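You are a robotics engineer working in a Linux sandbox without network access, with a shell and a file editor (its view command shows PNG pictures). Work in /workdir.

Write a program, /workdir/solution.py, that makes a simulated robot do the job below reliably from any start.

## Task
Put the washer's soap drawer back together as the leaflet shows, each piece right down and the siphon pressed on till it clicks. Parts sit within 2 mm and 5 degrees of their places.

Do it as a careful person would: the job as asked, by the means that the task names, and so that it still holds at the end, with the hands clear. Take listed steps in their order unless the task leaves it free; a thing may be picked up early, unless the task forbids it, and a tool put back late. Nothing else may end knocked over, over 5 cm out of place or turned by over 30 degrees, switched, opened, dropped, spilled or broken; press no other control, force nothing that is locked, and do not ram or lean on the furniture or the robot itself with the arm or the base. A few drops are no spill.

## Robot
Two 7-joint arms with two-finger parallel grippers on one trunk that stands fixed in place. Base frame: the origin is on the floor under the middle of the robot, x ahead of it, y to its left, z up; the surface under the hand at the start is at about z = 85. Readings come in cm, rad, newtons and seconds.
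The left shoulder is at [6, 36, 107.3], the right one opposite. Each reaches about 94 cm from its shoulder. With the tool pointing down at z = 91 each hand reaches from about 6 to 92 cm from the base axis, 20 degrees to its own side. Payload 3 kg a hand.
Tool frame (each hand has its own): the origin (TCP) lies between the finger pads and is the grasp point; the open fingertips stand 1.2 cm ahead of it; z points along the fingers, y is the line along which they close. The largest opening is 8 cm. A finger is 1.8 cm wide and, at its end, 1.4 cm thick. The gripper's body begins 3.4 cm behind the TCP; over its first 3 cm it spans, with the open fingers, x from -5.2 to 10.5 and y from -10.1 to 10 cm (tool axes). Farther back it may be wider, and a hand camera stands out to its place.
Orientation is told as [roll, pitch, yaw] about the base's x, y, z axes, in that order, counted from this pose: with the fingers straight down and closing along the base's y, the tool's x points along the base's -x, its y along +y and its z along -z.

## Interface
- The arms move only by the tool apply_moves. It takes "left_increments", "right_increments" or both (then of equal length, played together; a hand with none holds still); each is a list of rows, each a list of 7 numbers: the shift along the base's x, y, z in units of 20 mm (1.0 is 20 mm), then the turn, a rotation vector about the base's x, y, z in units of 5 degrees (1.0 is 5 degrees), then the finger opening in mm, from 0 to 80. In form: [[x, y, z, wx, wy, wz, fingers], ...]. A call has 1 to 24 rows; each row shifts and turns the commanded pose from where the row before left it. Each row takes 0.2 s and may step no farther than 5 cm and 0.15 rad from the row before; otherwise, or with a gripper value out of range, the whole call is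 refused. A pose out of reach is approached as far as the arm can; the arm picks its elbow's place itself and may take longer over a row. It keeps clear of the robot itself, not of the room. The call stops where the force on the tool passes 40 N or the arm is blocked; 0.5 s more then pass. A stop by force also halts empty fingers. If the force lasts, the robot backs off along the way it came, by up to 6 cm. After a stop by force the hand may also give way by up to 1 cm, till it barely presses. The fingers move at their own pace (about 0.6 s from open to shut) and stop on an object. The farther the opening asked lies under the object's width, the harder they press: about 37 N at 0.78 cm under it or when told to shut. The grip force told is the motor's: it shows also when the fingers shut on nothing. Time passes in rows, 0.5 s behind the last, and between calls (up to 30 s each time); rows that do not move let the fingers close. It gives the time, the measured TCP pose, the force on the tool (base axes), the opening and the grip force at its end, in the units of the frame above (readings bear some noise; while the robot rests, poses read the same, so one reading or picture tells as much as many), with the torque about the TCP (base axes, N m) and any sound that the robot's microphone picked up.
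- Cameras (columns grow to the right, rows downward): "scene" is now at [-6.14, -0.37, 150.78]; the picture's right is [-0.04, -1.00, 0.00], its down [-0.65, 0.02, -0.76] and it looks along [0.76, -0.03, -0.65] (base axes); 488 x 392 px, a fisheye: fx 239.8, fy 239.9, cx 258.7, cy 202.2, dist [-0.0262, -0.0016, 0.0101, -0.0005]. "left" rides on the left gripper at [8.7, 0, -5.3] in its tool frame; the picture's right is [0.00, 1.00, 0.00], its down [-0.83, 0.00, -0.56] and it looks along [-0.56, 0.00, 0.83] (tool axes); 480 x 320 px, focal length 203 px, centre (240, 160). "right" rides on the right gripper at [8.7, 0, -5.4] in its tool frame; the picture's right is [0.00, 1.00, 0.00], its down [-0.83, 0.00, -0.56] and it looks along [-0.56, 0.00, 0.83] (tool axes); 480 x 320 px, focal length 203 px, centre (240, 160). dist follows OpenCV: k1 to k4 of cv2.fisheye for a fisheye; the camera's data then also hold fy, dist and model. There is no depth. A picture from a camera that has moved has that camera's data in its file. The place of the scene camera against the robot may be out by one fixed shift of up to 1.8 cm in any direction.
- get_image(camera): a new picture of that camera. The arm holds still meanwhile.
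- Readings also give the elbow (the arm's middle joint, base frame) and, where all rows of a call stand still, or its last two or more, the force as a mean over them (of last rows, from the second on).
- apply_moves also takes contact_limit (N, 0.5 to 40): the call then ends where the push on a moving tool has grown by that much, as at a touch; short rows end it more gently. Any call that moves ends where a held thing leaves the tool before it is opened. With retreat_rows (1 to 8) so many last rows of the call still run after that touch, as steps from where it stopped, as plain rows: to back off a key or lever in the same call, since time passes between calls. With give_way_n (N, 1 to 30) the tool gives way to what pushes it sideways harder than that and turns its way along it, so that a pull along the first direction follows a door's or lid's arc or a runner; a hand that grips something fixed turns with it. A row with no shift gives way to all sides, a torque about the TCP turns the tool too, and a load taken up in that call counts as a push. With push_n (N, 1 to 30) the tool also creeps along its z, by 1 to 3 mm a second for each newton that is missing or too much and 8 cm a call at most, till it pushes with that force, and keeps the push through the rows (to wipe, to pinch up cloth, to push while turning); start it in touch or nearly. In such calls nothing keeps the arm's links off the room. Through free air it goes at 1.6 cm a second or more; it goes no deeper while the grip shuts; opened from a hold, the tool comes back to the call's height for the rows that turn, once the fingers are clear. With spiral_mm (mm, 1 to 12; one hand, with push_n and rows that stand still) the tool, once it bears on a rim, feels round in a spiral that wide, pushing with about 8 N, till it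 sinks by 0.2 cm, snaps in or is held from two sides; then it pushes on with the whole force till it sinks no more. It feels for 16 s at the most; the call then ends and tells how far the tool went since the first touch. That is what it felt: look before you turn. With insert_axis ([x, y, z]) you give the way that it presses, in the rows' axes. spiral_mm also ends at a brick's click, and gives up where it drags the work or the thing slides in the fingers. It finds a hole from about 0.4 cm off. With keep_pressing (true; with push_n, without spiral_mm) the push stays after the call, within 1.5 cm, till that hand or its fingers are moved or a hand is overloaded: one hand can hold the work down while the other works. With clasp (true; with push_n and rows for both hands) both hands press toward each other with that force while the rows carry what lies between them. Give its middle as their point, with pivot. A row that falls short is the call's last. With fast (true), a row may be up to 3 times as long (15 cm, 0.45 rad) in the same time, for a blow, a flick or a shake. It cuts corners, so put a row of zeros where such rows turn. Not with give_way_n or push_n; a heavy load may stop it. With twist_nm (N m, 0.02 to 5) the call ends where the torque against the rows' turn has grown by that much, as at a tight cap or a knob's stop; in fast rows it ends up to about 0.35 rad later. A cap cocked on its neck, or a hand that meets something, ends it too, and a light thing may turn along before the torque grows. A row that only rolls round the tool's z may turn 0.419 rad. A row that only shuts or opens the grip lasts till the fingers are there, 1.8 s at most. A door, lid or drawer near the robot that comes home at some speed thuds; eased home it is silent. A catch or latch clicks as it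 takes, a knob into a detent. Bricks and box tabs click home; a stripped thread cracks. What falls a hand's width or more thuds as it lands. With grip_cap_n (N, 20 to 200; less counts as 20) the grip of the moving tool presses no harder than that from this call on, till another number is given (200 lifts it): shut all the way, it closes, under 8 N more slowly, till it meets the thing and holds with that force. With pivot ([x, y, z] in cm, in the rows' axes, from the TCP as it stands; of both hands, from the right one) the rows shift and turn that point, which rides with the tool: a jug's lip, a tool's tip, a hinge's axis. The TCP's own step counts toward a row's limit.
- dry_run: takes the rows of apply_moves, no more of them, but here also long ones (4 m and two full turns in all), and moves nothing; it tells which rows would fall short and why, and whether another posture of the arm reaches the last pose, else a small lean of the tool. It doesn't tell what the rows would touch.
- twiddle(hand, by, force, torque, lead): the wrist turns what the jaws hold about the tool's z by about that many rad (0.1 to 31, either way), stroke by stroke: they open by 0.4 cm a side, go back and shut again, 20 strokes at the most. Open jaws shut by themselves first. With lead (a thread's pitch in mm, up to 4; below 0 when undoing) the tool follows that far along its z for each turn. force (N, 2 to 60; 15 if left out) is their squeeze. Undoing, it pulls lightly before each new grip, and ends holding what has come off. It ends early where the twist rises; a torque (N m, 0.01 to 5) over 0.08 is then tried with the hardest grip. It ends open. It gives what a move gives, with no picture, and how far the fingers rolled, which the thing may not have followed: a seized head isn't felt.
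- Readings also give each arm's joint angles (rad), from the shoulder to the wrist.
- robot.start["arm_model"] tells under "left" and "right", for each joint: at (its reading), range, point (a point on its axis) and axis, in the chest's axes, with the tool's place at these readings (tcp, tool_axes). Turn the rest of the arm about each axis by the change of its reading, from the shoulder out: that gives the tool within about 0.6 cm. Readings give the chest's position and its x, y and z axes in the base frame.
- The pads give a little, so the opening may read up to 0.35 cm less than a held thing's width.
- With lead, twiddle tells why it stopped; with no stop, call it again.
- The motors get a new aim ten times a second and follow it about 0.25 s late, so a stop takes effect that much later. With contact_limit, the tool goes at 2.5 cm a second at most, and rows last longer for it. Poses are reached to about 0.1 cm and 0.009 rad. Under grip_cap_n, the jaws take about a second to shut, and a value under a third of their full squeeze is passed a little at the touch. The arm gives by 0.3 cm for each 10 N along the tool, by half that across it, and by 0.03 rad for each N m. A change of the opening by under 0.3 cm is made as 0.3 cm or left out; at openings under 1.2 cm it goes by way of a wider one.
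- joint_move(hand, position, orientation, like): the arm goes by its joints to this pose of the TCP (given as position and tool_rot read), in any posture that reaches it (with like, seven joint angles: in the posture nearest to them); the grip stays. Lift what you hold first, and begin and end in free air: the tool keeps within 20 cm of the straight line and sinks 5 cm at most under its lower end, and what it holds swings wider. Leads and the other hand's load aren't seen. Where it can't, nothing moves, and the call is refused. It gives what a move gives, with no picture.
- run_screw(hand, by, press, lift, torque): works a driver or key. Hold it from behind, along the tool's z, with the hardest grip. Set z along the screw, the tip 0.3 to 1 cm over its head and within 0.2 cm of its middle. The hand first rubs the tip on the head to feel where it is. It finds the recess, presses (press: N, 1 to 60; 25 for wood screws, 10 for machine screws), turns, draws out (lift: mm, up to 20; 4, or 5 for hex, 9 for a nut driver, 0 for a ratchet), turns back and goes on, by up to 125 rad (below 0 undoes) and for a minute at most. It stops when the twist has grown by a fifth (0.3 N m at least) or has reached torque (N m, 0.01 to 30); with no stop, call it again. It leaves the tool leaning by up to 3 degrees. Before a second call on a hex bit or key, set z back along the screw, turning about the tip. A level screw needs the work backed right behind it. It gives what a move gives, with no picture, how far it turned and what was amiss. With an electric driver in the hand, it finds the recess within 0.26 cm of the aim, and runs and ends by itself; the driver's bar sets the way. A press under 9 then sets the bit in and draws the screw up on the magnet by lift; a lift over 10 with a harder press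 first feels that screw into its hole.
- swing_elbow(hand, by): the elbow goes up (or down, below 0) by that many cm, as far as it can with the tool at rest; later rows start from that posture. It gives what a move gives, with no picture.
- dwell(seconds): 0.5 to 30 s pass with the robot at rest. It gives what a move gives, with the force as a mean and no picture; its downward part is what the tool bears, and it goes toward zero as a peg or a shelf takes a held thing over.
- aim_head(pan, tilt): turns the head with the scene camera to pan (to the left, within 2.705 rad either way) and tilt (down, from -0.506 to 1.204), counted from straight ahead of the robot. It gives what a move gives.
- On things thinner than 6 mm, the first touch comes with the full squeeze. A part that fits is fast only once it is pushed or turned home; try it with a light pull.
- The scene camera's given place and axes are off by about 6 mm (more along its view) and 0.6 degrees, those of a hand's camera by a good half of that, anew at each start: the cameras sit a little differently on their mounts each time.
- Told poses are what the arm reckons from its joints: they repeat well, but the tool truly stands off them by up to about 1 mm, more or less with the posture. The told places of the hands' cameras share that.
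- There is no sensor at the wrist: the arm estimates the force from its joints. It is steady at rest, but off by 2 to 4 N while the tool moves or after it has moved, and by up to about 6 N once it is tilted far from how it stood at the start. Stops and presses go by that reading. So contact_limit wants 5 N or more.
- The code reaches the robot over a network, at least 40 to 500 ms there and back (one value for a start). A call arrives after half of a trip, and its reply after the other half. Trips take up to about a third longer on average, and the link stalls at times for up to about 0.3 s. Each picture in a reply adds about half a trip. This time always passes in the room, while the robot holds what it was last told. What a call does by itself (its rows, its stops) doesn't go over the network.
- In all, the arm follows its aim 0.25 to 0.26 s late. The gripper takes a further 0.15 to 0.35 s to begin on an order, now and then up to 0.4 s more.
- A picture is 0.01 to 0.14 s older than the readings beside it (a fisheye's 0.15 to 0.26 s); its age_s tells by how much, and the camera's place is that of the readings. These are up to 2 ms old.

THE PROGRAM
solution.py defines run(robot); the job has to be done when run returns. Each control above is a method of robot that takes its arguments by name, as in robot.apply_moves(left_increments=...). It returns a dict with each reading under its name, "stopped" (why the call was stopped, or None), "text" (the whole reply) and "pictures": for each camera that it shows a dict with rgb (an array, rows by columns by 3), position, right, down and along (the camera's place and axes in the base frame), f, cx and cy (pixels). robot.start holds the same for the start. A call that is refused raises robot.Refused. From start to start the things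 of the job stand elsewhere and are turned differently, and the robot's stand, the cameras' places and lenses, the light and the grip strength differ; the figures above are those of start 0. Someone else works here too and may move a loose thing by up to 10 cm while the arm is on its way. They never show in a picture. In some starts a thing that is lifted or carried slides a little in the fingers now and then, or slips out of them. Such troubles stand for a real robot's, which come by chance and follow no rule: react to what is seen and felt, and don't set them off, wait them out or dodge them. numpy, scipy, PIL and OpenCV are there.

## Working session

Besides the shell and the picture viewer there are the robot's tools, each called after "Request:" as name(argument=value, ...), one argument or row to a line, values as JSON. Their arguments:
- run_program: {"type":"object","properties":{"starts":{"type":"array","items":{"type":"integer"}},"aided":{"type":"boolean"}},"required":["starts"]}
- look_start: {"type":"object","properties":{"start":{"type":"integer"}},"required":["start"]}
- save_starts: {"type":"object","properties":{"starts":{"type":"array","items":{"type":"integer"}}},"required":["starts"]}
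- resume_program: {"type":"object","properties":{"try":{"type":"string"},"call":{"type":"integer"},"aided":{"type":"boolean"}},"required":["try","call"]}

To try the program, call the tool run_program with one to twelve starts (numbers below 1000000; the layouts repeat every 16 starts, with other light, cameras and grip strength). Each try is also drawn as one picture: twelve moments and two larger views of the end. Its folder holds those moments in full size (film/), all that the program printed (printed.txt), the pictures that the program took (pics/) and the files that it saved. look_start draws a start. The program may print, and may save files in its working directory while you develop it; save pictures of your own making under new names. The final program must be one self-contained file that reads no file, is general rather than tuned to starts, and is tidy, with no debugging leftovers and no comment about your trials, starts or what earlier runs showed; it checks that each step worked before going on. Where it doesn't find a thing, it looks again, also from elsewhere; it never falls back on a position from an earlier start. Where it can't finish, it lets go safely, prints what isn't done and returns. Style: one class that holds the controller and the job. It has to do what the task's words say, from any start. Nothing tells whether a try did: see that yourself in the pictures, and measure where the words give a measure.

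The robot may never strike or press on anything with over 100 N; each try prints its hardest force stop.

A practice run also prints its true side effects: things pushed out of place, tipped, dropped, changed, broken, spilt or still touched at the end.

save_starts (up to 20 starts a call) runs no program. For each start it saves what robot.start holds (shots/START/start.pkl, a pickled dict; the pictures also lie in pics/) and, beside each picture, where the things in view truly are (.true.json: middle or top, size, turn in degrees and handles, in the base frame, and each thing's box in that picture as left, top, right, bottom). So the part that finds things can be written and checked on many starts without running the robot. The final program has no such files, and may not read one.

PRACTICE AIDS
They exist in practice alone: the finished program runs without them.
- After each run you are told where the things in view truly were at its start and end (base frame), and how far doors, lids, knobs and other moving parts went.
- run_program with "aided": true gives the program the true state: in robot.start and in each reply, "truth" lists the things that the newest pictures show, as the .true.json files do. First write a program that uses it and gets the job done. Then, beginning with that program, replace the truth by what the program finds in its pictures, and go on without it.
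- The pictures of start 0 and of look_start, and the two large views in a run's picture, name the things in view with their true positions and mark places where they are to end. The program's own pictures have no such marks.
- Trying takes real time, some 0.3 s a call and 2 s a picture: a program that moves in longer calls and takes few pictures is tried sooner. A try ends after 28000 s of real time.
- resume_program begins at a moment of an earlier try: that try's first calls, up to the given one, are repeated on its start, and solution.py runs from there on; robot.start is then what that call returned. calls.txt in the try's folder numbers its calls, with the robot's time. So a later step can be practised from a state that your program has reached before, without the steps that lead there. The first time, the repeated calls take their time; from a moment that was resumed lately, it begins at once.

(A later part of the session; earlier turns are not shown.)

Request:
run_program(
  starts=[9012,9016,9020,9028,9036,9052],
  aided=false,
)

```text
start 9012: the program ran to its end; ended at 698 s after 379 calls; force stops 0; side effects: none; picture: runs/044_start9012/film.png
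truly, at the start (base frame, cm): liquid gate middle [60.3, 6.5, 89.4], turned -90.0 degrees; drawer divider middle [68.8, 6.5, 89.4], turned -90.0 degrees; softener cover middle [64.8, -35.1, 87.3], turned -104.0 degrees; drawer front middle [54.7, 10.0, 89.4], turned -86.0 degrees; softener siphon middle [73.6, -24.4, 87.0], turned 134.0 degrees; laundry brush middle [61.0, 28.0, 87.1], turned -80.0 degrees; leaflet middle [81.7, 5.0, 99.7], turned -90.0 degrees; soap drawer shell middle [65.5, -10.2, 88.6], turned -90.0 degrees; laundry soap bar middle [61.0, 45.0, 86.7], turned -75.0 degrees; drawer kit board middle [65.5, -9.0, 86.2], turned -90.0 degrees; print key middle [91.0, 32.0, 95.7], slid to -0.0 (shut 0.0, open 0.3); button press lever middle [89.3, -25.1, 114.2], turned to -0.0 degrees (shut 0.0, open 45.0)
truly, at the end (base frame, cm): liquid gate middle [63.3, -13.7, 89.8], turned -89.0 degrees; drawer divider middle [68.6, -10.1, 89.8], turned -89.0 degrees; softener cover middle [68.6, -15.3, 91.7], turned -89.0 degrees; drawer front middle [65.5, 0.3, 89.8], turned -89.0 degrees; softener siphon middle [68.6, -17.4, 90.1], turned 83.0 degrees; laundry brush middle [61.0, 28.0, 87.1], turned -80.0 degrees; button blank middle [61.0, -58.0, 85.9], turned -90.0 degrees; laundry soap bar middle [61.0, 45.0, 86.7], turned -75.0 degrees; button blank middle [61.0, -62.0, 85.9], turned -90.0 degrees; button tray middle [63.0, -62.0, 86.2], turned -90.0 degrees; button blank middle [61.0, -66.0, 85.9], turned -90.0 degrees; belt buckle middle [65.5, -59.0, 85.7], turned -90.0 degrees; belt buckle middle [65.5, -65.0, 85.7], turned -90.0 degrees; ink pad middle [61.5, -78.0, 85.8], turned -90.0 degrees; plastic jug middle [63.0, 60.9, 91.3], turned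 90.0 degrees; ultrasonic timer middle [85.7, -46.5, 89.6], turned to 0.0 degrees (shut 0.0, open 270.0)
truly, parts that move: print key slides from 0 (shut) to 3 (open) mm: -0 at the start, -0 to -0 on the way, -0 at the end; button press lever turns from 0 (shut) to 45 (open) degrees: -0 at the start, -0 to -0 on the way, -0 at the end; laundry scale tare button slides from 0 (shut) to 2 (open) mm: -0 at the start, -0 to -0 on the way, -0 at the end; press ram slides from 0 (shut) to 52 (open) mm: -0 at the start, -0 to -0 on the way, -0 at the end; ultrasonic timer turns from 0 (shut) to 270 (open) degrees: 0 at the start, 0 to 0 on the way, 0 at the end; sealer arm turns from -28 (shut) to 0 (open) degrees: -28 at the start, -28 to -28 on the way, -28 at the end; printer switch turns from 0 (shut) to 50 (open) degrees: -0 at the start, -0 to -0 on the way, -0 at the end; till drawer slides from 0 (shut) to 140 (open) mm: 0 at the start, 0 to 0 on the way, 0 at the end
Setback: not where it was: siphon.
Setback: the siphon has slipped out of the fingers.
Setback: the siphon has slid in the fingers.
The drawer is back together.

start 9016: the program ran to its end; ended at 606 s after 307 calls; force stops 0; side effects: none; picture: runs/044_start9016/film.png
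truly, at the start (base frame, cm): liquid gate middle [65.3, 21.5, 89.4], turned -90.0 degrees; drawer divider middle [73.8, 21.5, 89.4], turned -90.0 degrees; softener cover middle [62.9, -12.3, 87.3], turned -108.0 degrees; drawer front middle [70.0, 29.0, 89.6], turned -64.0 degrees; softener siphon middle [79.5, -10.2, 87.0], turned 102.0 degrees; button press lever middle [94.3, -10.1, 114.2], turned to -0.0 degrees (shut 0.0, open 45.0); laundry brush middle [66.0, 43.0, 87.1], turned -80.0 degrees; soap drawer shell middle [70.5, 4.8, 88.6], turned -90.0 degrees; press ram middle [95.0, -7.0, 99.8], slid to -0.0 (shut 0.0, open 5.2); button blank middle [66.0, -43.0, 85.9], turned -90.0 degrees; drawer kit board middle [70.5, 6.0, 86.2], turned -90.0 degrees; ultrasonic timer middle [90.7, -31.5, 89.6], turned to 0.0 degrees (shut 0.0, open 270.0); belt buckle middle [70.5, -44.0, 85.7], turned -90.0 degrees; leaflet middle [86.7, 20.0, 99.7], turned -90.0 degrees; button blank middle [66.0, -47.0, 85.9], turned -90.0 degrees; button tray middle [68.0, -47.0, 86.2], turned -90.0 degrees
truly, at the end (base frame, cm): liquid gate middle [68.2, 1.3, 89.8], turned -90.0 degrees; drawer divider middle [73.6, 4.8, 89.8], turned -90.0 degrees; softener cover middle [73.5, -0.3, 91.7], turned -90.0 degrees; drawer front middle [70.4, 15.3, 89.8], turned -90.0 degrees; softener siphon middle [73.6, -2.4, 90.1], turned -165.0 degrees; laundry brush middle [66.0, 43.0, 87.1], turned -80.0 degrees; button blank middle [66.0, -43.0, 85.9], turned -90.0 degrees; laundry soap bar middle [66.0, 60.0, 86.7], turned -75.0 degrees; button blank middle [66.0, -47.0, 85.9], turned -90.0 degrees; button tray middle [68.0, -47.0, 86.2], turned -90.0 degrees; button blank middle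 [66.0, -51.0, 85.9], turned -90.0 degrees; belt buckle middle [70.5, -44.0, 85.7], turned -90.0 degrees; belt buckle middle [70.5, -50.0, 85.7], turned -90.0 degrees; ink pad middle [66.5, -63.0, 85.8], turned -90.0 degrees; plastic jug middle [68.0, 75.9, 91.3], turned 90.0 degrees; paid stamp middle [66.0, -73.0, 88.9], turned -90.0 degrees
truly, parts that move: button press lever turns from 0 (shut) to 45 (open) degrees: -0 at the start, -0 to -0 on the way, -0 at the end; press ram slides from 0 (shut) to 52 (open) mm: -0 at the start, -0 to -0 on the way, -0 at the end; ultrasonic timer turns from 0 (shut) to 270 (open) degrees: 0 at the start, 0 to 0 on the way, 0 at the end; laundry scale tare button slides from 0 (shut) to 2 (open) mm: -0 at the start, -0 to -0 on the way, -0 at the end; till key 2 slides from 0 (shut) to 3 (open) mm: -0 at the start, -0 to -0 on the way, -0 at the end; sealer arm turns from -28 (shut) to 0 (open) degrees: -28 at the start, -28 to -28 on the way, -28 at the end; printer switch turns from 0 (shut) to 50 (open) degrees: -0 at the start, -0 to -0 on the way, -0 at the end
The drawer is back together.

start 9020: the program ran to its end; ended at 924 s after 457 calls; force stops 0; side effects: none; picture: runs/044_start9020/film.png
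truly, at the start (base frame, cm): liquid gate middle [60.3, 11.5, 89.4], turned -90.0 degrees; drawer divider middle [68.8, 11.5, 89.4], turned -90.0 degrees; softener cover middle [62.3, -30.1, 87.3], turned 41.0 degrees; drawer front middle [65.4, 8.4, 89.6], turned -94.0 degrees; softener siphon middle [71.5, -18.6, 87.0], turned -130.0 degrees; laundry brush middle [61.0, 33.0, 87.1], turned -80.0 degrees; leaflet middle [81.7, 10.0, 99.7], turned -90.0 degrees; button press lever middle [89.3, -20.1, 114.2], turned to -0.0 degrees (shut 0.0, open 45.0); laundry soap bar middle [61.0, 50.0, 86.7], turned -75.0 degrees; print key middle [91.0, 37.0, 95.7], slid to -0.0 (shut 0.0, open 0.3); soap drawer shell middle [65.5, -5.2, 88.6], turned -90.0 degrees; press ram middle [90.0, -17.0, 99.8], slid to -0.0 (shut 0.0, open 5.2); drawer kit board middle [65.5, -4.0, 86.2], turned -90.0 degrees; printer switch middle [91.3, 43.0, 96.5], turned to -0.0 degrees (shut 0.0, open 50.0); laundry scale tare button middle [78.7, 54.6, 88.1], slid to -0.0 (shut 0.0, open 0.2)
truly, at the end (base frame, cm): liquid gate middle [63.3, -8.7, 89.8], turned -90.0 degrees; drawer divider middle [68.6, -5.2, 89.8], turned -90.0 degrees; softener cover middle [68.7, -10.2, 91.7], turned -90.0 degrees; drawer front middle [65.5, 5.4, 89.8], turned -89.0 degrees; softener siphon middle [68.6, -12.3, 90.1], turned -31.0 degrees; laundry brush middle [61.0, 33.0, 87.1], turned -80.0 degrees; button blank middle [61.0, -53.0, 85.9], turned -90.0 degrees; laundry soap bar middle [61.0, 50.0, 86.7], turned -75.0 degrees; button blank middle [61.0, -57.0, 85.9], turned -90.0 degrees; button tray middle [63.0, -57.0, 86.2], turned -90.0 degrees; button blank middle [61.0, -61.0, 85.9], turned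 -90.0 degrees; belt buckle middle [65.5, -54.0, 85.7], turned -90.0 degrees; belt buckle middle [65.5, -60.0, 85.7], turned -90.0 degrees; ink pad middle [61.5, -73.0, 85.8], turned -90.0 degrees; plastic jug middle [63.0, 65.9, 91.3], turned 90.0 degrees; ultrasonic timer middle [85.7, -41.5, 89.6], turned to 0.0 degrees (shut 0.0, open 270.0)
truly, parts that move: button press lever turns from 0 (shut) to 45 (open) degrees: -0 at the start, -0 to -0 on the way, -0 at the end; print key slides from 0 (shut) to 3 (open) mm: -0 at the start, -0 to -0 on the way, -0 at the end; press ram slides from 0 (shut) to 52 (open) mm: -0 at the start, -0 to -0 on the way, -0 at the end; printer switch turns from 0 (shut) to 50 (open) degrees: -0 at the start, -0 to -0 on the way, -0 at the end; laundry scale tare button slides from 0 (shut) to 2 (open) mm: -0 at the start, -0 to -0 on the way, -0 at the end; ultrasonic timer turns from 0 (shut) to 270 (open) degrees: 0 at the start, 0 to 0 on the way, 0 at the end; till key 2 slides from 0 (shut) to 3 (open) mm: -0 at the start, -0 to -0 on the way, -0 at the end; sealer arm turns from -28 (shut) to 0 (open) degrees: -28 at the start, -28 to -28 on the way, -28 at the end
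Setback: the front has slipped out of the fingers.
Setback: not where it was: divider.
The drawer is back together.

start 9028: the program ran to its end; ended at 554 s after 303 calls; force stops 0; side effects: none; picture: runs/044_start9028/film.png
truly, at the start (base frame, cm): liquid gate middle [60.3, 6.5, 89.4], turned -90.0 degrees; drawer divider middle [68.8, 6.5, 89.4], turned -90.0 degrees; softener cover middle [64.7, -35.1, 87.3], turned -104.0 degrees; drawer front middle [54.7, 10.0, 89.4], turned -86.0 degrees; softener siphon middle [73.6, -24.4, 87.0], turned 134.0 degrees; leaflet middle [81.7, 5.0, 99.7], turned -90.0 degrees; soap drawer shell middle [65.5, -10.2, 88.6], turned -90.0 degrees; drawer kit board middle [65.5, -9.0, 86.2], turned -90.0 degrees; laundry brush middle [61.0, 28.0, 87.1], turned -80.0 degrees; printer switch middle [91.3, 38.0, 96.5], turned to -0.0 degrees (shut 0.0, open 50.0); press ram middle [90.0, -22.0, 99.8], slid to -0.0 (shut 0.0, open 5.2)
truly, at the end (base frame, cm): liquid gate middle [63.1, -13.8, 89.8], turned -90.0 degrees; drawer divider middle [68.5, -10.2, 89.8], turned -90.0 degrees; softener cover middle [68.6, -15.4, 91.7], turned -90.0 degrees; drawer front middle [65.5, 0.2, 89.8], turned -90.0 degrees; softener siphon middle [68.5, -17.4, 90.1], turned 169.0 degrees; laundry brush middle [61.0, 28.0, 87.1], turned -80.0 degrees; button blank middle [61.0, -58.0, 85.9], turned -90.0 degrees; laundry soap bar middle [61.0, 45.0, 86.7], turned -75.0 degrees; button blank middle [61.0, -62.0, 85.9], turned -90.0 degrees; button tray middle [63.0, -62.0, 86.2], turned -90.0 degrees; button blank middle [61.0, -66.0, 85.9], turned -90.0 degrees; belt buckle middle [65.5, -59.0, 85.7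], turned -90.0 degrees; belt buckle middle [65.5, -65.0, 85.7], turned -90.0 degrees; ink pad middle [61.5, -78.0, 85.8], turned -90.0 degrees; plastic jug middle [63.0, 60.9, 91.3], turned 90.0 degrees; ultrasonic timer middle [85.7, -46.5, 89.6], turned to 0.0 degrees (shut 0.0, open 270.0)
truly, parts that move: printer switch turns from 0 (shut) to 50 (open) degrees: -0 at the start, -0 to -0 on the way, -0 at the end; press ram slides from 0 (shut) to 52 (open) mm: -0 at the start, -0 to -0 on the way, -0 at the end; laundry scale tare button slides from 0 (shut) to 2 (open) mm: -0 at the start, -0 to -0 on the way, -0 at the end; button press lever turns from 0 (shut) to 45 (open) degrees: -0 at the start, -0 to -0 on the way, -0 at the end; ultrasonic timer turns from 0 (shut) to 270 (open) degrees: 0 at the start, 0 to 0 on the way, 0 at the end; sealer arm turns from -28 (shut) to 0 (open) degrees: -28 at the start, -28 to -28 on the way, -28 at the end
The drawer is back together.

start 9036: the program ran to its end; ended at 1628 s after 707 calls; force stops 0; side effects: none; picture: runs/044_start9036/film.png
truly, at the start (base frame, cm): liquid gate middle [60.3, 11.5, 89.4], turned -90.0 degrees; drawer divider middle [68.8, 11.5, 89.4], turned -90.0 degrees; softener cover middle [62.3, -30.1, 87.3], turned 41.0 degrees; drawer front middle [65.4, 8.4, 89.6], turned -94.0 degrees; softener siphon middle [71.5, -18.6, 87.0], turned -130.0 degrees; leaflet middle [81.7, 10.0, 99.7], turned -90.0 degrees; laundry brush middle [61.0, 33.0, 87.1], turned -80.0 degrees; button press lever middle [89.3, -20.1, 114.2], turned to -0.0 degrees (shut 0.0, open 45.0); soap drawer shell middle [65.5, -5.2, 88.6], turned -90.0 degrees; drawer kit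 board middle [65.5, -4.0, 86.2], turned -90.0 degrees; press ram middle [90.0, -17.0, 99.8], slid to -0.0 (shut 0.0, open 5.2); printer switch middle [91.3, 43.0, 96.5], turned to -0.0 degrees (shut 0.0, open 50.0); button blank middle [61.0, -53.0, 85.9], turned -90.0 degrees; laundry soap bar middle [61.0, 50.0, 86.7], turned -75.0 degrees; ultrasonic timer middle [85.7, -41.5, 89.6], turned to 0.0 degrees (shut 0.0, open 270.0); belt buckle middle [65.5, -54.0, 85.7], turned -90.0 degrees
truly, at the end (base frame, cm): liquid gate middle [63.3, -8.8, 89.8], turned 91.0 degrees; drawer divider middle [68.7, -5.2, 89.8], turned -90.0 degrees; softener cover middle [68.7, -10.4, 91.7], turned -89.0 degrees; drawer front middle [65.6, 5.3, 89.8], turned -89.0 degrees; softener siphon middle [68.7, -12.4, 90.1], turned -34.0 degrees; laundry brush middle [61.0, 33.0, 87.1], turned -80.0 degrees; button blank middle [61.0, -53.0, 85.9], turned -90.0 degrees; button blank middle [61.0, -57.0, 85.9], turned -90.0 degrees; button tray middle [63.0, -57.0, 86.2], turned -90.0 degrees; button blank middle [61.0, -61.0, 85.9], turned -90.0 degrees; laundry soap bar middle [61.0, 50.0, 86.7], turned -75.0 degrees; belt buckle middle [65.5, -54.0, 85.7], turned -90.0 degrees; belt buckle middle [65.5, -60.0, 85.7], turned -90.0 degrees; ink pad middle [61.5, -73.0, 85.8], turned -90.0 degrees; plastic jug middle [63.0, 65.9, 91.3], turned 90.0 degrees; paid stamp middle [61.0, -83.0, 88.9], turned -90.0 degrees
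truly, parts that move: button press lever turns from 0 (shut) to 45 (open) degrees: -0 at the start, -0 to -0 on the way, -0 at the end; press ram slides from 0 (shut) to 52 (open) mm: -0 at the start, -0 to -0 on the way, -0 at the end; printer switch turns from 0 (shut) to 50 (open) degrees: -0 at the start, -0 to -0 on the way, -0 at the end; ultrasonic timer turns from 0 (shut) to 270 (open) degrees: 0 at the start, 0 to 0 on the way, 0 at the end; laundry scale tare button slides from 0 (shut) to 2 (open) mm: -0 at the start, -0 to -0 on the way, -0 at the end; till key 1 slides from 0 (shut) to 3 (open) mm: -0 at the start, -0 to -0 on the way, -0 at the end; till key 4 slides from 0 (shut) to 3 (open) mm: -0 at the start, -0 to -0 on the way, -0 at the end; sealer arm turns from -28 (shut) to 0 (open) degrees: -28 at the start, -28 to -28 on the way, -28 at the end
Setback: the divider has slid in the fingers.
Setback: the right hand missed the divider.
Setback: the right hand missed the divider.
Setback: the cover has slipped out of the fingers.
Setback: the cover has slipped out of the fingers.
The drawer is back together.

start 9052: the program ran to its end; ended at 1032 s after 545 calls; force stops 0; side effects: none; picture: runs/044_start9052/film.png
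truly, at the start (base frame, cm): liquid gate middle [60.3, 11.5, 89.4], turned -90.0 degrees; drawer divider middle [68.8, 11.5, 89.4], turned -90.0 degrees; softener cover middle [62.3, -30.1, 87.3], turned 41.0 degrees; drawer front middle [65.4, 8.4, 89.6], turned -94.0 degrees; softener siphon middle [71.5, -18.6, 87.0], turned -130.0 degrees; laundry brush middle [61.0, 33.0, 87.1], turned -80.0 degrees; leaflet middle [81.7, 10.0, 99.7], turned -90.0 degrees; button press lever middle [89.3, -20.1, 114.2], turned to -0.0 degrees (shut 0.0, open 45.0); button blank middle [61.0, -53.0, 85.9], turned -90.0 degrees; print key middle [91.0, 37.0, 95.7], slid to -0.0 (shut 0.0, open 0.3); laundry soap bar middle [61.0, 50.0, 86.7], turned -75.0 degrees; belt buckle middle [65.5, -54.0, 85.7], turned -90.0 degrees; soap drawer shell middle [65.5, -5.2, 88.6], turned -90.0 degrees; button blank middle [61.0, -57.0, 85.9], turned -90.0 degrees; drawer kit board middle [65.5, -4.0, 86.2], turned -90.0 degrees; button tray middle [63.0, -57.0, 86.2], turned -90.0 degrees
truly, at the end (base frame, cm): liquid gate middle [63.1, -8.6, 89.8], turned -90.0 degrees; drawer divider middle [68.5, -5.1, 89.8], turned -90.0 degrees; softener cover middle [68.4, -10.4, 91.7], turned -90.0 degrees; drawer front middle [65.6, 5.4, 89.8], turned -90.0 degrees; softener siphon middle [68.5, -12.3, 90.1], turned -68.0 degrees; laundry brush middle [61.0, 33.0, 87.1], turned -80.0 degrees; button blank middle [61.0, -53.0, 85.9], turned -90.0 degrees; laundry soap bar middle [61.0, 50.0, 86.7], turned -75.0 degrees; button blank middle [61.0, -57.0, 85.9], turned -90.0 degrees; button tray middle [63.0, -57.0, 86.2], turned -90.0 degrees; button blank middle [61.0, -61.0, 85.9], turned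 -90.0 degrees; belt buckle middle [65.5, -54.0, 85.7], turned -90.0 degrees; belt buckle middle [65.5, -60.0, 85.7], turned -90.0 degrees; ink pad middle [61.5, -73.0, 85.8], turned -90.0 degrees; ultrasonic timer middle [85.7, -41.5, 89.6], turned to 0.0 degrees (shut 0.0, open 270.0); paid stamp middle [61.0, -83.0, 88.9], turned -90.0 degrees
truly, parts that move: button press lever turns from 0 (shut) to 45 (open) degrees: -0 at the start, -0 to -0 on the way, -0 at the end; print key slides from 0 (shut) to 3 (open) mm: -0 at the start, -0 to -0 on the way, -0 at the end; press ram slides from 0 (shut) to 52 (open) mm: -0 at the start, -0 to -0 on the way, -0 at the end; ultrasonic timer turns from 0 (shut) to 270 (open) degrees: 0 at the start, 0 to 0 on the way, 0 at the end; laundry scale tare button slides from 0 (shut) to 2 (open) mm: -0 at the start, -0 to -0 on the way, -0 at the end; till key 2 slides from 0 (shut) to 3 (open) mm: -0 at the start, -0 to -0 on the way, -0 at the end; sealer arm turns from -28 (shut) to 0 (open) degrees: -28 at the start, -28 to -28 on the way, -28 at the end
Setback: the gate has slipped out of the fingers.
Setback: not where it was: siphon.
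Setback: the siphon has slipped out of the fingers.
The drawer is back together.
```

```bash
cd /workdir && python3 - <<'E'
import cv2,numpy as np,glob
d='runs/044_start9036/pics/'
fs=sorted(glob.glob(d+'*.png'),key=lambda f:int(f.split('/')[-1].split('_')[0]))
fs=[f for f in fs if 70<int(f.split('/')[-1].split('_')[0])<420]
print(len(fs),[f.split('/')[-1][:-4] for f in fs])
ims=[]
for f in fs[:40]:
    im=cv2.resize(np.ascontiguousarray(cv2.imread(f)[::-1,::-1]),(312,208),interpolation=cv2.INTER_AREA); cv2.putText(im,f.split('/')[-1][:-4],(4,14),0,.5,(0,255,255),2); ims.append(im)
while len(ims)%5: ims.append(np.zeros_like(ims[0]))
cv2.imwrite('v/a.png',np.vstack([np.hstack(ims[i:i+5]) for i in range(0,len(ims),5)]))
E
```

```text
56 ['075_right', '084_right', '088_right', '091_right', '095_right', '101_left', '104_left', '109_left', '114_left', '120_right', '123_right', '128_right', '136_right', '143_left', '147_left', '151_left', '156_left', '162_right', '165_right', '172_right', '176_right', '180_right', '184_right', '190_right', '193_right', '200_left', '204_left', '207_left', '211_left', '220_right', '239_left', '240_right', '267_right', '268_left', '270_right', '271_left', '285_left', '289_left', '293_left', '298_left', '320_left', '324_left', '327_left', '330_left', '335_left', '353_right', '354_left', '361_right', '362_left', '378_right', '379_left', '402_left', '406_left', '409_left', '412_left', '418_left']
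```

View /workdir/v/a.png

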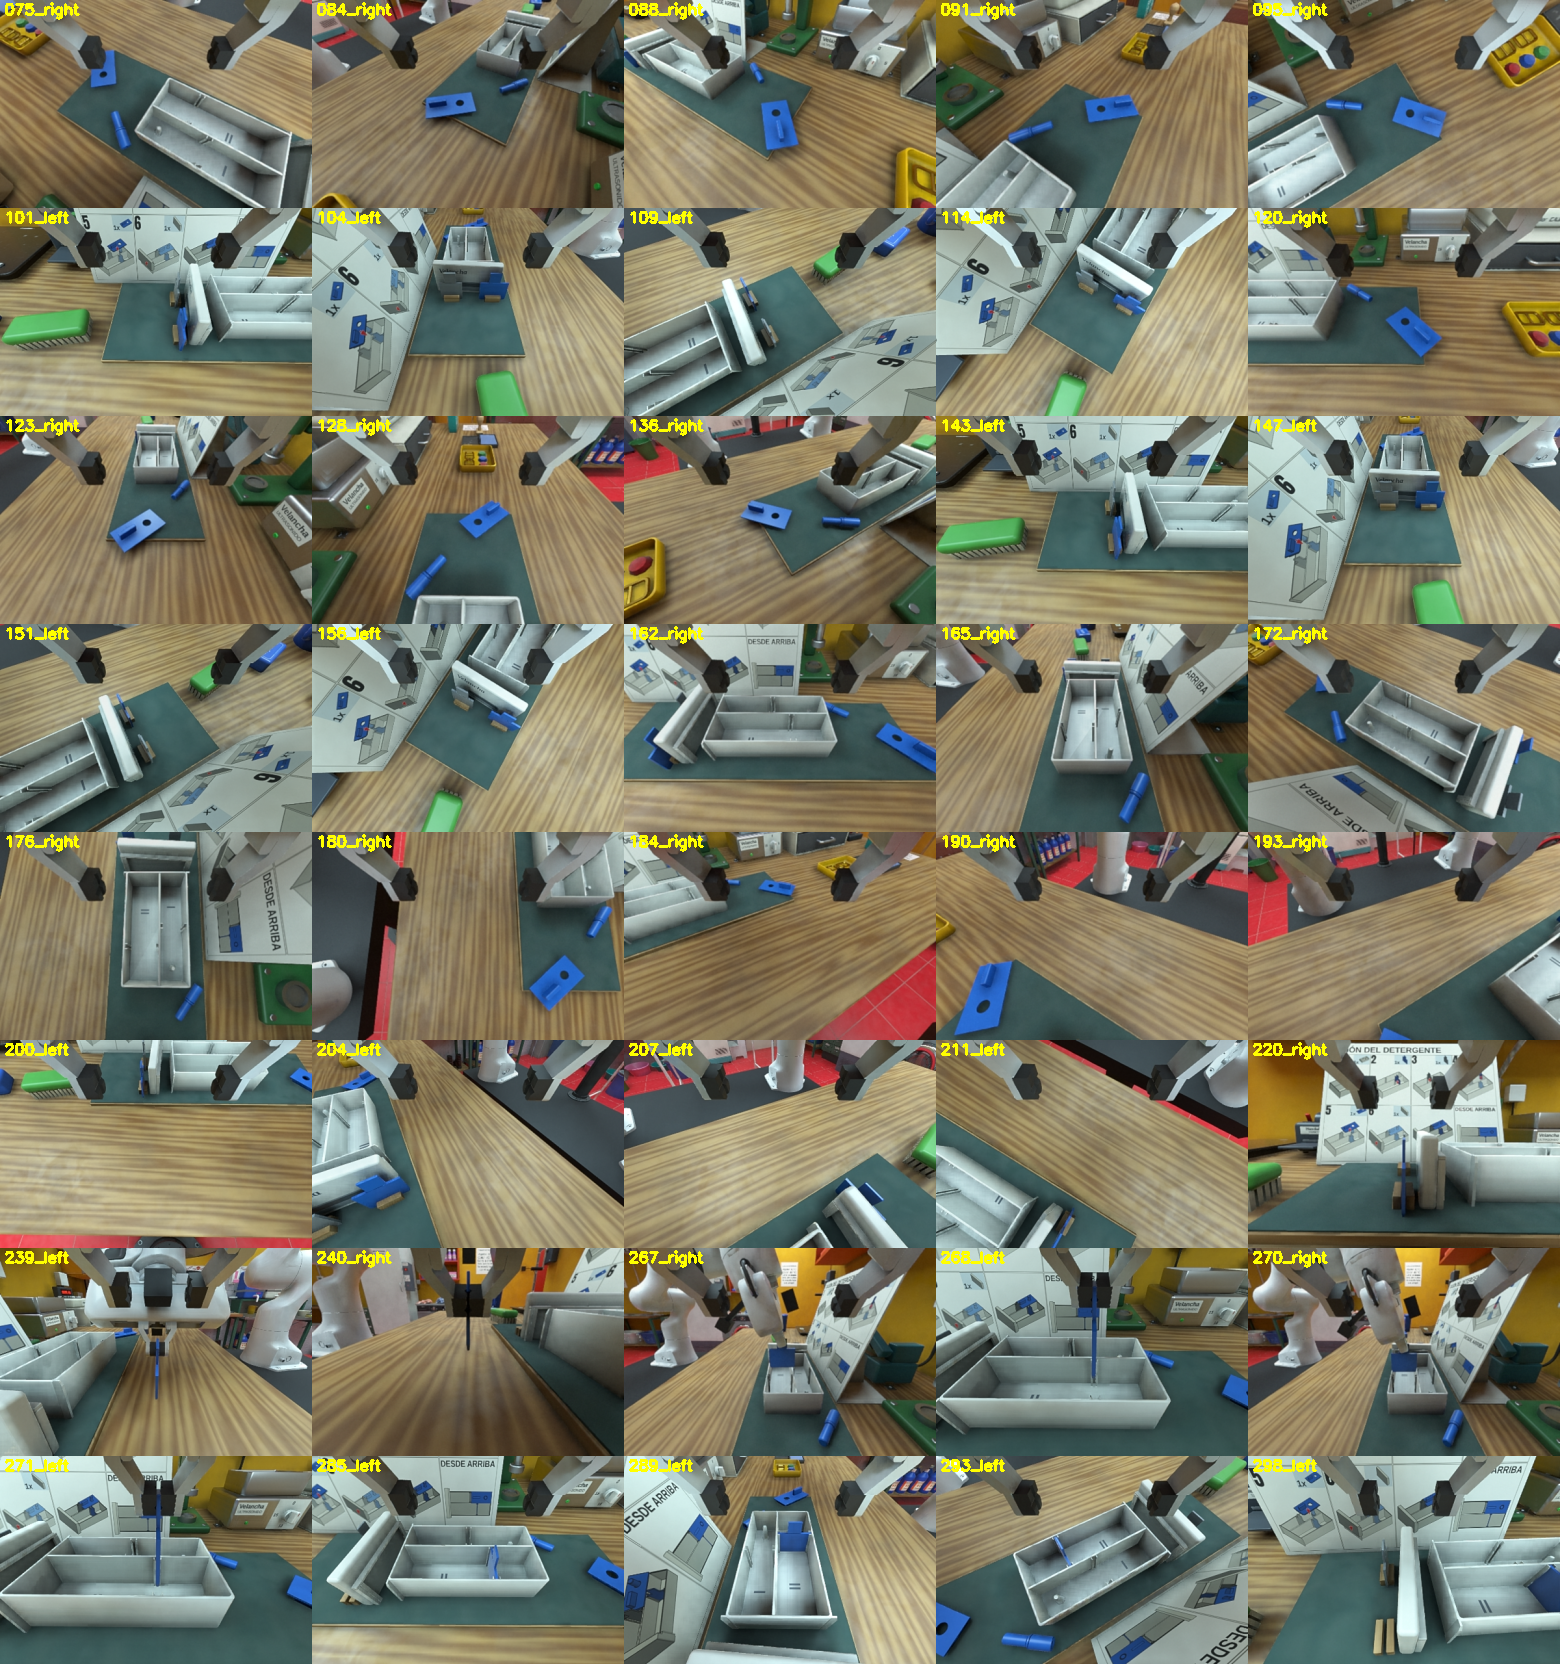

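```bash
cd /workdir && cat off.py; ls runs/044_start9036/pics | grep png | head -20 | tr '\n' ' '; sed -n 420,760p solution.py
```

```text
"""views from the pictures of a clean run: j,views=load('021_start777772',['361_left','362_right'],gaps)"""
from rp import *
import json
def pic(d,f):
    p=json.load(open(f'runs/{d}/pics/{f}.json')); p['rgb']=cv2.imread(f'runs/{d}/pics/{f}.png')[...,::-1].copy()
    if 'f' not in p: print(p.keys())
    return p
def load(d,fs,gaps):
    st=dict(data((22,110))[0][0][2]); st['pictures']={h:pic(d,'000_'+h) for h in SIDES}
    r=R(); r.start=data((22,110))[0][0][2]; j=DrawerJob(r)
    tools={h:j.tool(h) for h in SIDES}
    for f in fs:
        h=f.split('_')[1]; tools[h]=j.told_camera(pic(d,f))@inverse(j.lens[h])
    j.tool=lambda h:tools[h]; j.gap=lambda h:gaps[h]
    views=[]
    for f in fs:
        h=f.split('_')[1]; r.p=pic(d,f); v=j.take_view(h); v.n=f; views.append(v)
    return j,views
000_left.png 000_right.png 000_scene.png 009_scene.png 015_right.png 021_left.png 026_left.png 031_left.png 035_left.png 040_left.png 045_left.png 051_right.png 056_right.png 061_right.png 066_right.png 070_right.png 075_right.png 084_right.png 088_right.png 091_right.png AMISS = 0.5  # how far from its seat a piece has to be seen for the pictures to be sure of it
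NUDGES = ((0, 0), (0, -0.13), (0, 0.13), (-0.15, 0), (0.15, 0), *product((-0.15, 0.15), (-0.13, 0.13)),
          (0, -0.25), (0, 0.25), (-0.28, 0), (0.28, 0))  # tried in turn where a piece catches
MISHAPS_PER_HOLD = MISSES_PER_PLACE = 3
STEPS_PER_PIECE = 48


class DrawerJob:
    """Finds the pieces, and fits them in the leaflet's order. A step that goes wrong raises
    RuntimeError, and the piece is then taken up again from wherever it is."""

    def __init__(self, robot):
        self.robot = robot
        self.state = robot.start
        self.aim = {hand: self.tool(hand) for hand in SIDES}
        self.opening = {hand: WIDE_OPEN for hand in SIDES}
        self.shoulder = {hand: np.add(robot.start["chest position"],
                                      robot.start["arm_model"][hand]["point"][0]) for hand in SIDES}
        self.lens = {hand: inverse(self.tool(hand)) @ self.told_camera(robot.start["pictures"][hand])
                     for hand in SIDES}
        self.mount_error = {hand: np.zeros(6) for hand in SIDES}
        self.gain = {}
        self.places = {}    # the poses of the things that lie about or sit in the drawer
        self.site = None    # the pose of the kit board's mat as the survey left it
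        self.stand = None   # the same for the drawer's shell
        self.held = None    # the piece in a hand: its name, the hand, the grasp and the mishaps since
        self.last_seen = {}
        self.failed = Counter()  # how often each hand, grasp or other move has been tried in vain
        self.misses = []    # the pieces that the fingers have missed since one was last moved
        self.doubted = []   # the pieces that a picture has missed in passing
        self.reserve = 1.0  # how much of the usual margin the plans keep
        self.clicked = False
        self.done = []

    # ------------------------------------------------------------------------ pictures

    @staticmethod
    def told_camera(picture):
        left, _, right = np.linalg.svd(np.column_stack([picture[k] for k in ("right", "down", "along")]))
        pose = shift(*picture["position"])
        pose[:3, :3] = left @ right
        return pose

    def take_view(self, camera):
        """A new picture, with all that is needed to project into it."""
        picture = self.robot.get_image(camera=camera)["pictures"][camera]
        hands = [hand_boxes(self.tool(hand), self.gap(hand)) if hand != camera
                 else placed(self.tool(hand), fingers(self.gap(hand))) for hand in SIDES]
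        view = Record(camera=camera, picture=picture, told=self.told_camera(picture),
                      error=np.zeros(6), hands=joined(hands))
        self.classify(view)
        return view

    def classify(self, view):
        """Marks how well each pixel matches each colour."""
        view.rgb = view.picture["rgb"].astype(np.float32) * self.gain.get(view.camera, np.float32(1))
        red, green, blue = cv2.split(cv2.GaussianBlur(view.rgb, (0, 0), 0.7) + 3)
        red, blue = red / green, blue / green
        neutral = ramp(blue, 0.8, 0.88) * ramp(blue, 1.26, 1.16)
        pale = neutral * ramp(red, 0.75, 0.81) * ramp(red, 1.2, 1.1)
        mossy = neutral * ramp(red, 0.85, 0.78) * ramp(red, 0.45, 0.55)
        view.match = {"blue": ramp(blue, 1.13, 1.3) * ramp(red / blue, 0.72, 0.6),
                      "green": mossy * ramp(green, 12, 24) * ramp(green, 150, 125),
                      "white": np.maximum(pale * ramp(green, 45, 65), neutral * ramp(green, 140, 170)),
                      "grey": pale * ramp(green, 30, 45) * ramp(green - 90 * ramp(blue / red, 1.17, 1.28), 130, 100)}

    def balance_colours(self, views):
        """Takes the camera's colour cast and brightness out, going by the mat."""
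        spots = carry(self.places["mat"], list(product(np.arange(-8.5, 9), np.arange(-27, 28), [0])))
        samples = []
        for view in views:
            pixels, inside = self.project(view, spots)
            column, row = pixels[inside].round().astype(int).T
            samples.append(view.picture["rgb"][row, column][view.match["green"][row, column] > 0.5])
        samples = np.vstack(samples) + 0.5
        if len(samples) > 50:
            tint = np.median(samples / samples[:, 1:2], axis=0)
            level = np.clip(80 / np.median(samples[:, 1]), 0.75, 1.35)
            self.gain[views[0].camera] = np.float32(level * np.array([0.69, 1, 1]) / tint)
        for view in views:
            self.classify(view)

    def camera_pose(self, view):
        return view.told @ twist(self.mount_error.get(view.camera, 0) + view.error)

    def project(self, view, points):
        """The pixels of points, and which of them lie in the picture."""
        picture = view.picture
        local = carry(inverse(self.camera_pose(view)), points)
        flat = local[:, :2] / np.maximum(local[:, 2:], 0.1)
        if picture.get("model") == "fisheye":
            angle = np.arctan(np.linalg.norm(flat, axis=1, keepdims=True))
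            flat = unit(flat) * angle * np.polyval([*picture["dist"][::-1], 1], angle ** 2)
        pixels = flat * [picture["f"], picture.get("fy", picture["f"])] + [picture["cx"], picture["cy"]] - 0.5
        size = np.array(picture["rgb"].shape[1::-1])
        return pixels, (local[:, 2] > 2) & (pixels > 3).all(1) & (pixels < size - 4).all(1)

    def beside_board(self, boxes):
        """Boxes of the workplace, which stay where they are if the kit board is dragged."""
        return placed(self.places["mat"] if self.site is None else self.site, boxes)

    def things(self, without=(), colour=None):
        """The boxes of the things whose places are known, or of those of one colour."""
        return joined(placed(pose, MODELS[name].boxes) for name, pose in self.places.items()
                      if name != "mat" and name not in without and colour in (None, MODELS[name].colour))

    def hidden(self, view, name, points):
        """Which points the view cannot tell about: covered, or with a like colour behind them."""
        eye = self.camera_pose(view)[:3, 3]
        covers, backdrop = [view.hands, self.things([name])], [self.things([name], MODELS[name].colour)]
        if "mat" in self.places:
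            covers += [placed(self.places["mat"], HOLDERS), self.beside_board(LEAFLET)]
            if MODELS[name].colour == "white":
                backdrop.append(self.beside_board(LEAFLET))
        return in_the_way(joined(covers), eye, points) | in_the_way(joined(backdrop), eye, points, beyond=True)

    def outline(self, view, name, pose):
        """The points of a thing's outline and marks that the view shows, their outward
        directions, and their kinds: 0 for an edge, 1 or -1 for a light or a dark line."""
        thing = MODELS[name]
        eye = carry(inverse(pose), self.camera_pose(view)[:3, 3])
        facing = np.einsum("nkj,nj->nk", thing.normals, thing.points - eye) < 0
        keep = facing[:, 0] != facing[:, 1]
        points = thing.points[keep]
        outward = unit(np.cross(points - eye, thing.along[keep]))
        outward *= np.sign((outward * thing.normals[keep].sum(1)).sum(1))[:, None]
        keep = thing.inner[keep] | ~pierces(thing.hulls, eye, points + 0.12 * outward)
        points, outward, kinds = points[keep], outward[keep], np.zeros(keep.sum())
        if thing.marks:
            spots, along, signs = thing.marks
            keep = ~in_the_way(thing.boxes, eye, spots + 0.1 * Z)
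            points, kinds = np.vstack([points, spots[keep]]), np.r_[kinds, signs[keep]]
            outward = np.vstack([outward, unit(np.cross(spots - eye, along))[keep]])
        points, outward = carry(pose, points), outward @ pose[:3, :3].T
        keep = self.project(view, points)[1]
        points, outward, kinds = points[keep], outward[keep], kinds[keep]
        both_sides = np.vstack([points + 0.15 * outward, points - 0.2 * outward])
        hidden = self.hidden(view, name, both_sides).reshape(2, -1).any(0)
        return points[~hidden], outward[~hidden], kinds[~hidden]

    def trace(self, view, name, pose, reach):
        """Looks for the real edge within reach pixels across each point of the outline."""
        points, outward, kinds = self.outline(view, name, pose)
        if not len(points):
            return None
        pixels = self.project(view, points)[0]
        eye = self.camera_pose(view)[:3, 3]
        along = unit(self.project(view, points + 0.02 * unit(np.cross(points - eye, outward)))[0] - pixels)
        across = along[:, ::-1] * [1, -1]
        across *= np.sign(((self.project(view, points + 0.02 * outward)[0] - pixels) * across).sum(1))[:, None]
        steps = np.arange(-reach - 3, reach + 3.1, 0.5)
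        grid = pixels[:, None] + steps[:, None] * across[:, None]

        def sample(image):
            return sum(cv2.remap(image, (grid + k * along[:, None]).astype(np.float32), None,
                                 cv2.INTER_LINEAR, borderMode=cv2.BORDER_REPLICATE) for k in (-1, 0, 1)) / 3

        colours, match = sample(view.rgb), sample(view.match[MODELS[name].colour])
        slope = 2 * gaussian_filter1d(colours, 1.2, axis=1, order=1)
        ridge = -4 * kinds[:, None] * gaussian_filter1d(colours.mean(2), 2.0, axis=1, order=2)
        edge = (kinds == 0)[:, None]
        if MODELS[name].colour == "blue":
            step = slope @ [0.6, 0.4, -1.0]
        else:
            step = np.linalg.norm(slope, axis=2) / np.sqrt(3)
        strength = np.where(edge, step, 2 * ridge)
        inside = np.maximum(np.roll(match, 3, axis=1), np.roll(match, 5, axis=1))
        outside = np.minimum(np.roll(match, -4, axis=1), np.roll(match, -6, axis=1))
        likely = np.where(edge, (0.05 + inside) * (1.25 - outside), 1.0)
        peak = (strength >= np.roll(strength, 1, axis=1)) & (strength > np.roll(strength, -1, axis=1))
        worth = np.where(peak & (abs(steps) <= reach) & (strength > 2.5),
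                         np.sqrt(abs(strength)) * likely * np.exp(-0.5 * (steps / reach) ** 2), 0)
        rows, best = np.arange(len(points)), np.clip(worth.argmax(1), 1, len(steps) - 2)
        before, at, after = (strength[rows, best + k] for k in (-1, 0, 1))
        offset = steps[best] + 0.25 * (before - after) / np.minimum(before - 2 * at + after, -1e-6)
        found = worth[rows, best] > 0.3
        return Record(points=carry(inverse(pose), points[found]), across=across[found], edge=edge[found, 0],
                      pixels=(pixels + offset[:, None] * across)[found], offset=offset[found],
                      likely=np.minimum(likely[rows, best][found], 1), strength=at[found], expected=len(points))

    def agreement(self, name, pose, views, outline_wanted=0):
        """The share of a thing's outline that the views bear out, counting at least so many points."""
        traces = [trace for trace in (self.trace(view, name, pose, 3) for view in views) if trace]
        hits = sum((np.exp(-0.5 * (trace.offset / 0.8) ** 2) * ramp(trace.likely, 0.05, 0.4)
                    * ramp(trace.strength, 2.5, 6.5)).sum() for trace in traces)
        return hits / max(sum(trace.expected for trace in traces) + 5, outline_wanted)

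    @staticmethod
    def guess(name, pose, spreads, frame=None):
        """A pose to be refined, and how far it may be off along and about the frame's axes."""
        if frame is None:
            frame = shift(*carry(pose, MODELS[name].middle))
        return Record(name=name, pose=pose, frame=frame, spreads=np.array(spreads, float))

    def refine(self, guesses, views, reaches=(8, 5, 3, 2), view_play=0.0, calibrate=False):
        """Fits things to the edges in the views, by robust least squares, and returns their poses.

        view_play: how far each view after the first may be out. calibrate: fit the mounts, too."""
        count, cameras = len(guesses), sorted({view.camera for view in views})
        spreads = [guess.spreads for guess in guesses]
        spreads += [np.repeat([1, 0.015], 3) * max(view_play * (k > 0 or calibrate), 1e-4)
                    for k in range(len(views))]
        spreads += [np.repeat([0.3, 0.006], 3) * (1 if calibrate else 1e-4) for _ in cameras]
        blocks = len(spreads)
        spreads = np.r_[np.concatenate(spreads), np.full(count * len(views), 0.3)]
        values = np.zeros(len(spreads))
        if calibrate:
            values[6 * (count + len(views)):6 * blocks] = np.concatenate([self.mount_error[c] for c in cameras])

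        def apply():
            sixes = values[:6 * blocks].reshape(-1, 6)
            for view, error in zip(views, sixes[count:]):
                view.error = error.copy()
            if calibrate:
                self.mount_error.update(zip(cameras, sixes[count + len(views):].copy()))
            return [guess.frame @ twist(six) @ inverse(guess.frame) @ guess.pose
                    for guess, six in zip(guesses, sixes)]

        poses = apply()
        for reach in reaches:
            traces = {(g, v): self.trace(views[v], guesses[g].name, poses[g], reach)
                      for g, v in product(range(count), range(len(views)))}
            for scale in (reach / 2.5, reach / 4, reach / 5):
                normal, pull = np.diag(spreads ** -2), values / spreads ** 2
                for (g, v), trace in traces.items():
                    if not trace or not len(trace.points):
                        continue
                    view, swell = views[v], 6 * blocks + g * len(views) + v
                    camera, points = self.camera_pose(view), carry(poses[g], trace.points)
                    miss = ((self.project(view, points)[0] - trace.pixels) * trace.across).sum(1)
                    miss += values[swell] * trace.edge
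                    local = carry(inverse(camera), points)
                    slope = np.column_stack([trace.across, -(trace.across * local[:, :2]).sum(1) / local[:, 2]])
                    slope *= view.picture["f"] / local[:, 2:]
                    to_frame = inverse(guesses[g].frame)
                    own = slope @ (to_frame @ camera)[:3, :3].T
                    by_camera = -np.hstack([slope, np.cross(local, slope)])
                    jacobian = np.zeros((len(miss), len(values)))
                    jacobian[:, 6 * g:6 * g + 6] = np.hstack(
                        [own, np.cross(carry(to_frame, points) - values[6 * g:6 * g + 3], own)])
                    for block in (count + v, count + len(views) + cameras.index(view.camera)):
                        jacobian[:, 6 * block:6 * block + 6] = by_camera
                    jacobian[:, swell] = trace.edge
                    weight = (0.3 + 0.7 * trace.likely) / (1 + (miss / scale) ** 2) ** 2 / max(scale, 0.6) ** 2
                    normal += jacobian.T @ (jacobian * weight[:, None])
                    pull += jacobian.T @ (weight * miss)
                values -= np.linalg.solve(normal, pull)
                poses = apply()
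        return poses

    def matches(self, name, views, spots):
        """For each view, how well each spot has a thing's colour; nan where the view cannot tell."""
        matches = np.full((len(views), len(spots)), np.nan, np.float32)
        motley = joined(self.beside_board(boxes) for boxes in (LEAFLET, OFF_TABLE) if "mat" in self.places)
        for match, view in zip(matches, views):
            pixels, shown = self.project(view, spots)
            shown[shown] = ~(self.hidden(view, name, spots[shown])
                             | in_the_way(motley, view.told[:3, 3], spots[shown], beyond=True))
            column, row = pixels[shown].round().astype(int).T
            match[shown] = view.match[MODELS[name].colour][row, column]
        return matches

    @staticmethod
    def template(name, pose, height, cell):
        """A filter that answers to a thing's cross section with free space round it."""
        thing = MODELS[name]
        size = int(np.linalg.norm(carry(pose, thing.corners)[:, :2], axis=1).max() / cell) + 5
        inner = np.zeros((2 * size + 1,) * 2, np.uint8)
        for frame, half in zip(*placed(pose, thing.boxes)):
            ends = carry(frame, np.array(list(product((-1, 1), repeat=3))) * half)
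            if name == "shell" or ends[:, 2].min() - 0.3 < height < ends[:, 2].max() + 0.3:
                cv2.fillConvexPoly(inner, cv2.convexHull(np.int32((ends[:, 1::-1] / cell + size) * 16)), 1, shift=4)
        outer = cv2.dilate(inner, np.ones((7, 7))) - inner
        return np.float32(inner / inner.sum() - outer / outer.sum())

    def candidates(self, name, views, middle, extent, floors, yaws, count):
        """Rough poses of a thing: so many for each way that it can lie on each of the floors."""
        thing, cell, poses = MODELS[name], 0.4, []
        xs, ys = (np.arange(at - far, at + far, cell) for at, far in zip(middle, extent))
        for (rest, height), floor in product(thing.rests, floors):
            lying = shift(*-carry(rest, thing.middle)[:2], -carry(rest, thing.corners)[:, 2].min()) @ rest
            spots = np.stack(np.meshgrid(xs, ys, [floor + height], indexing="ij"), -1).reshape(-1, 3)
            space = np.nan_to_num(np.fmin.reduce(self.matches(name, views, spots)) - 0.4).reshape(len(xs), len(ys))
            found, distinct = [], []
            for yaw in yaws:
                score = cv2.filter2D(space, -1, self.template(name, turn(z=yaw) @ lying, height, cell),
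                                     borderType=cv2.BORDER_CONSTANT)
                for _ in range(2):
                    i, j = np.unravel_index(score.argmax(), score.shape)
                    found.append((score[i, j], shift(xs[i], ys[j], floor) @ turn(z=yaw) @ lying))
                    score[max(i - 8, 0):i + 9, max(j - 8, 0):j + 9] = -1
            for score, pose in sorted(found, key=lambda entry: -entry[0]):
                if score > 0.2 and len(distinct) < count and all(
                        min(self.mismatch(name, pose, alike) for alike in (other, half_turned(other, thing.middle))) > 2
                        for other in distinct):
                    distinct.append(pose)
            poses += distinct
        return poses

    def tumbled(self, name, views, middle, count=12):
        """Rough poses of a piece that may lean any way: those that best fill what has its colour."""
        thing, cell, shape = MODELS[name], 0.4, np.array([90, 90, 36])
        corner = np.r_[middle[:2] - cell * shape[:2] / 2, TABLE_HEIGHT - 2 * cell]
        spots = corner + cell * np.indices(shape).reshape(3, -1).T
        votes = np.nansum(self.matches(name, views, spots) - 0.6, axis=0) / len(views)
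        space = np.where(spots[:, 2] > TABLE_HEIGHT - cell, votes, -0.4).reshape(shape)
        centres = np.argsort(-gaussian_filter(np.maximum(space, 0), 2.0), axis=None)[:1200]
        centres = np.column_stack(np.unravel_index(centres, shape))
        padded = np.pad(gaussian_filter(space, 0.6), 24, constant_values=-0.2)
        strides = np.array(padded.strides) // padded.itemsize
        rim = (thing.points - thing.middle)[::len(thing.points) // 50]
        probes = np.vstack([rim - 0.3 * unit(rim), rim + 0.9 * unit(rim)])
        weights, found, poses = np.repeat([1.0, -0.7], len(rim)), [], []
        for rotation in Rotation.random(3000, random_state=0):
            offsets = np.rint(rotation.apply(probes) / cell).astype(int) @ strides
            scores = padded.take(((centres + 24) @ strides)[:, None] + offsets) @ weights
            found.append((scores.max(), corner + cell * centres[scores.argmax()], rotation))
        for _, centre, rotation in sorted(found, key=lambda entry: -entry[0]):
            pose = twist([*centre, *rotation.as_rotvec()]) @ shift(*-thing.middle)
            if len(poses) < count and all(self.mismatch(name, pose, other) > 2 for other in poses):
                poses.append(pose)
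        return poses

    @staticmethod
    def mismatch(name, pose, other):
        """How far the corners of a thing lie apart between two poses, at the most."""
        thing = MODELS[name]
        corners = np.outer([0, 6.8], Z) if name == "siphon" else thing.corners
        spins = (0, 180) if name in ("gate", "divider") else (0,)
        return min(np.linalg.norm(carry(pose @ turn(z=spin), corners) - carry(other, corners), axis=1).max()
                   for spin in spins)

    @staticmethod
    def flipped(name, pose):
        """The poses that are easily taken for this one: turned half round about each of a piece's axes."""
        return [pose @ turn_about(MODELS[name].middle[2] * Z, *180 * axis) for axis in (X, Y, Z)]

    def best_fit(self, name, poses, views, spreads, frame=None, reaches=(9, 6, 4, 3, 2), outline_wanted=0):
        """Refines each of the poses, and returns the best with its agreement. That is less for a
        loose piece that would be sunk in the table or hang in the air."""
        best = None, 0.0
```

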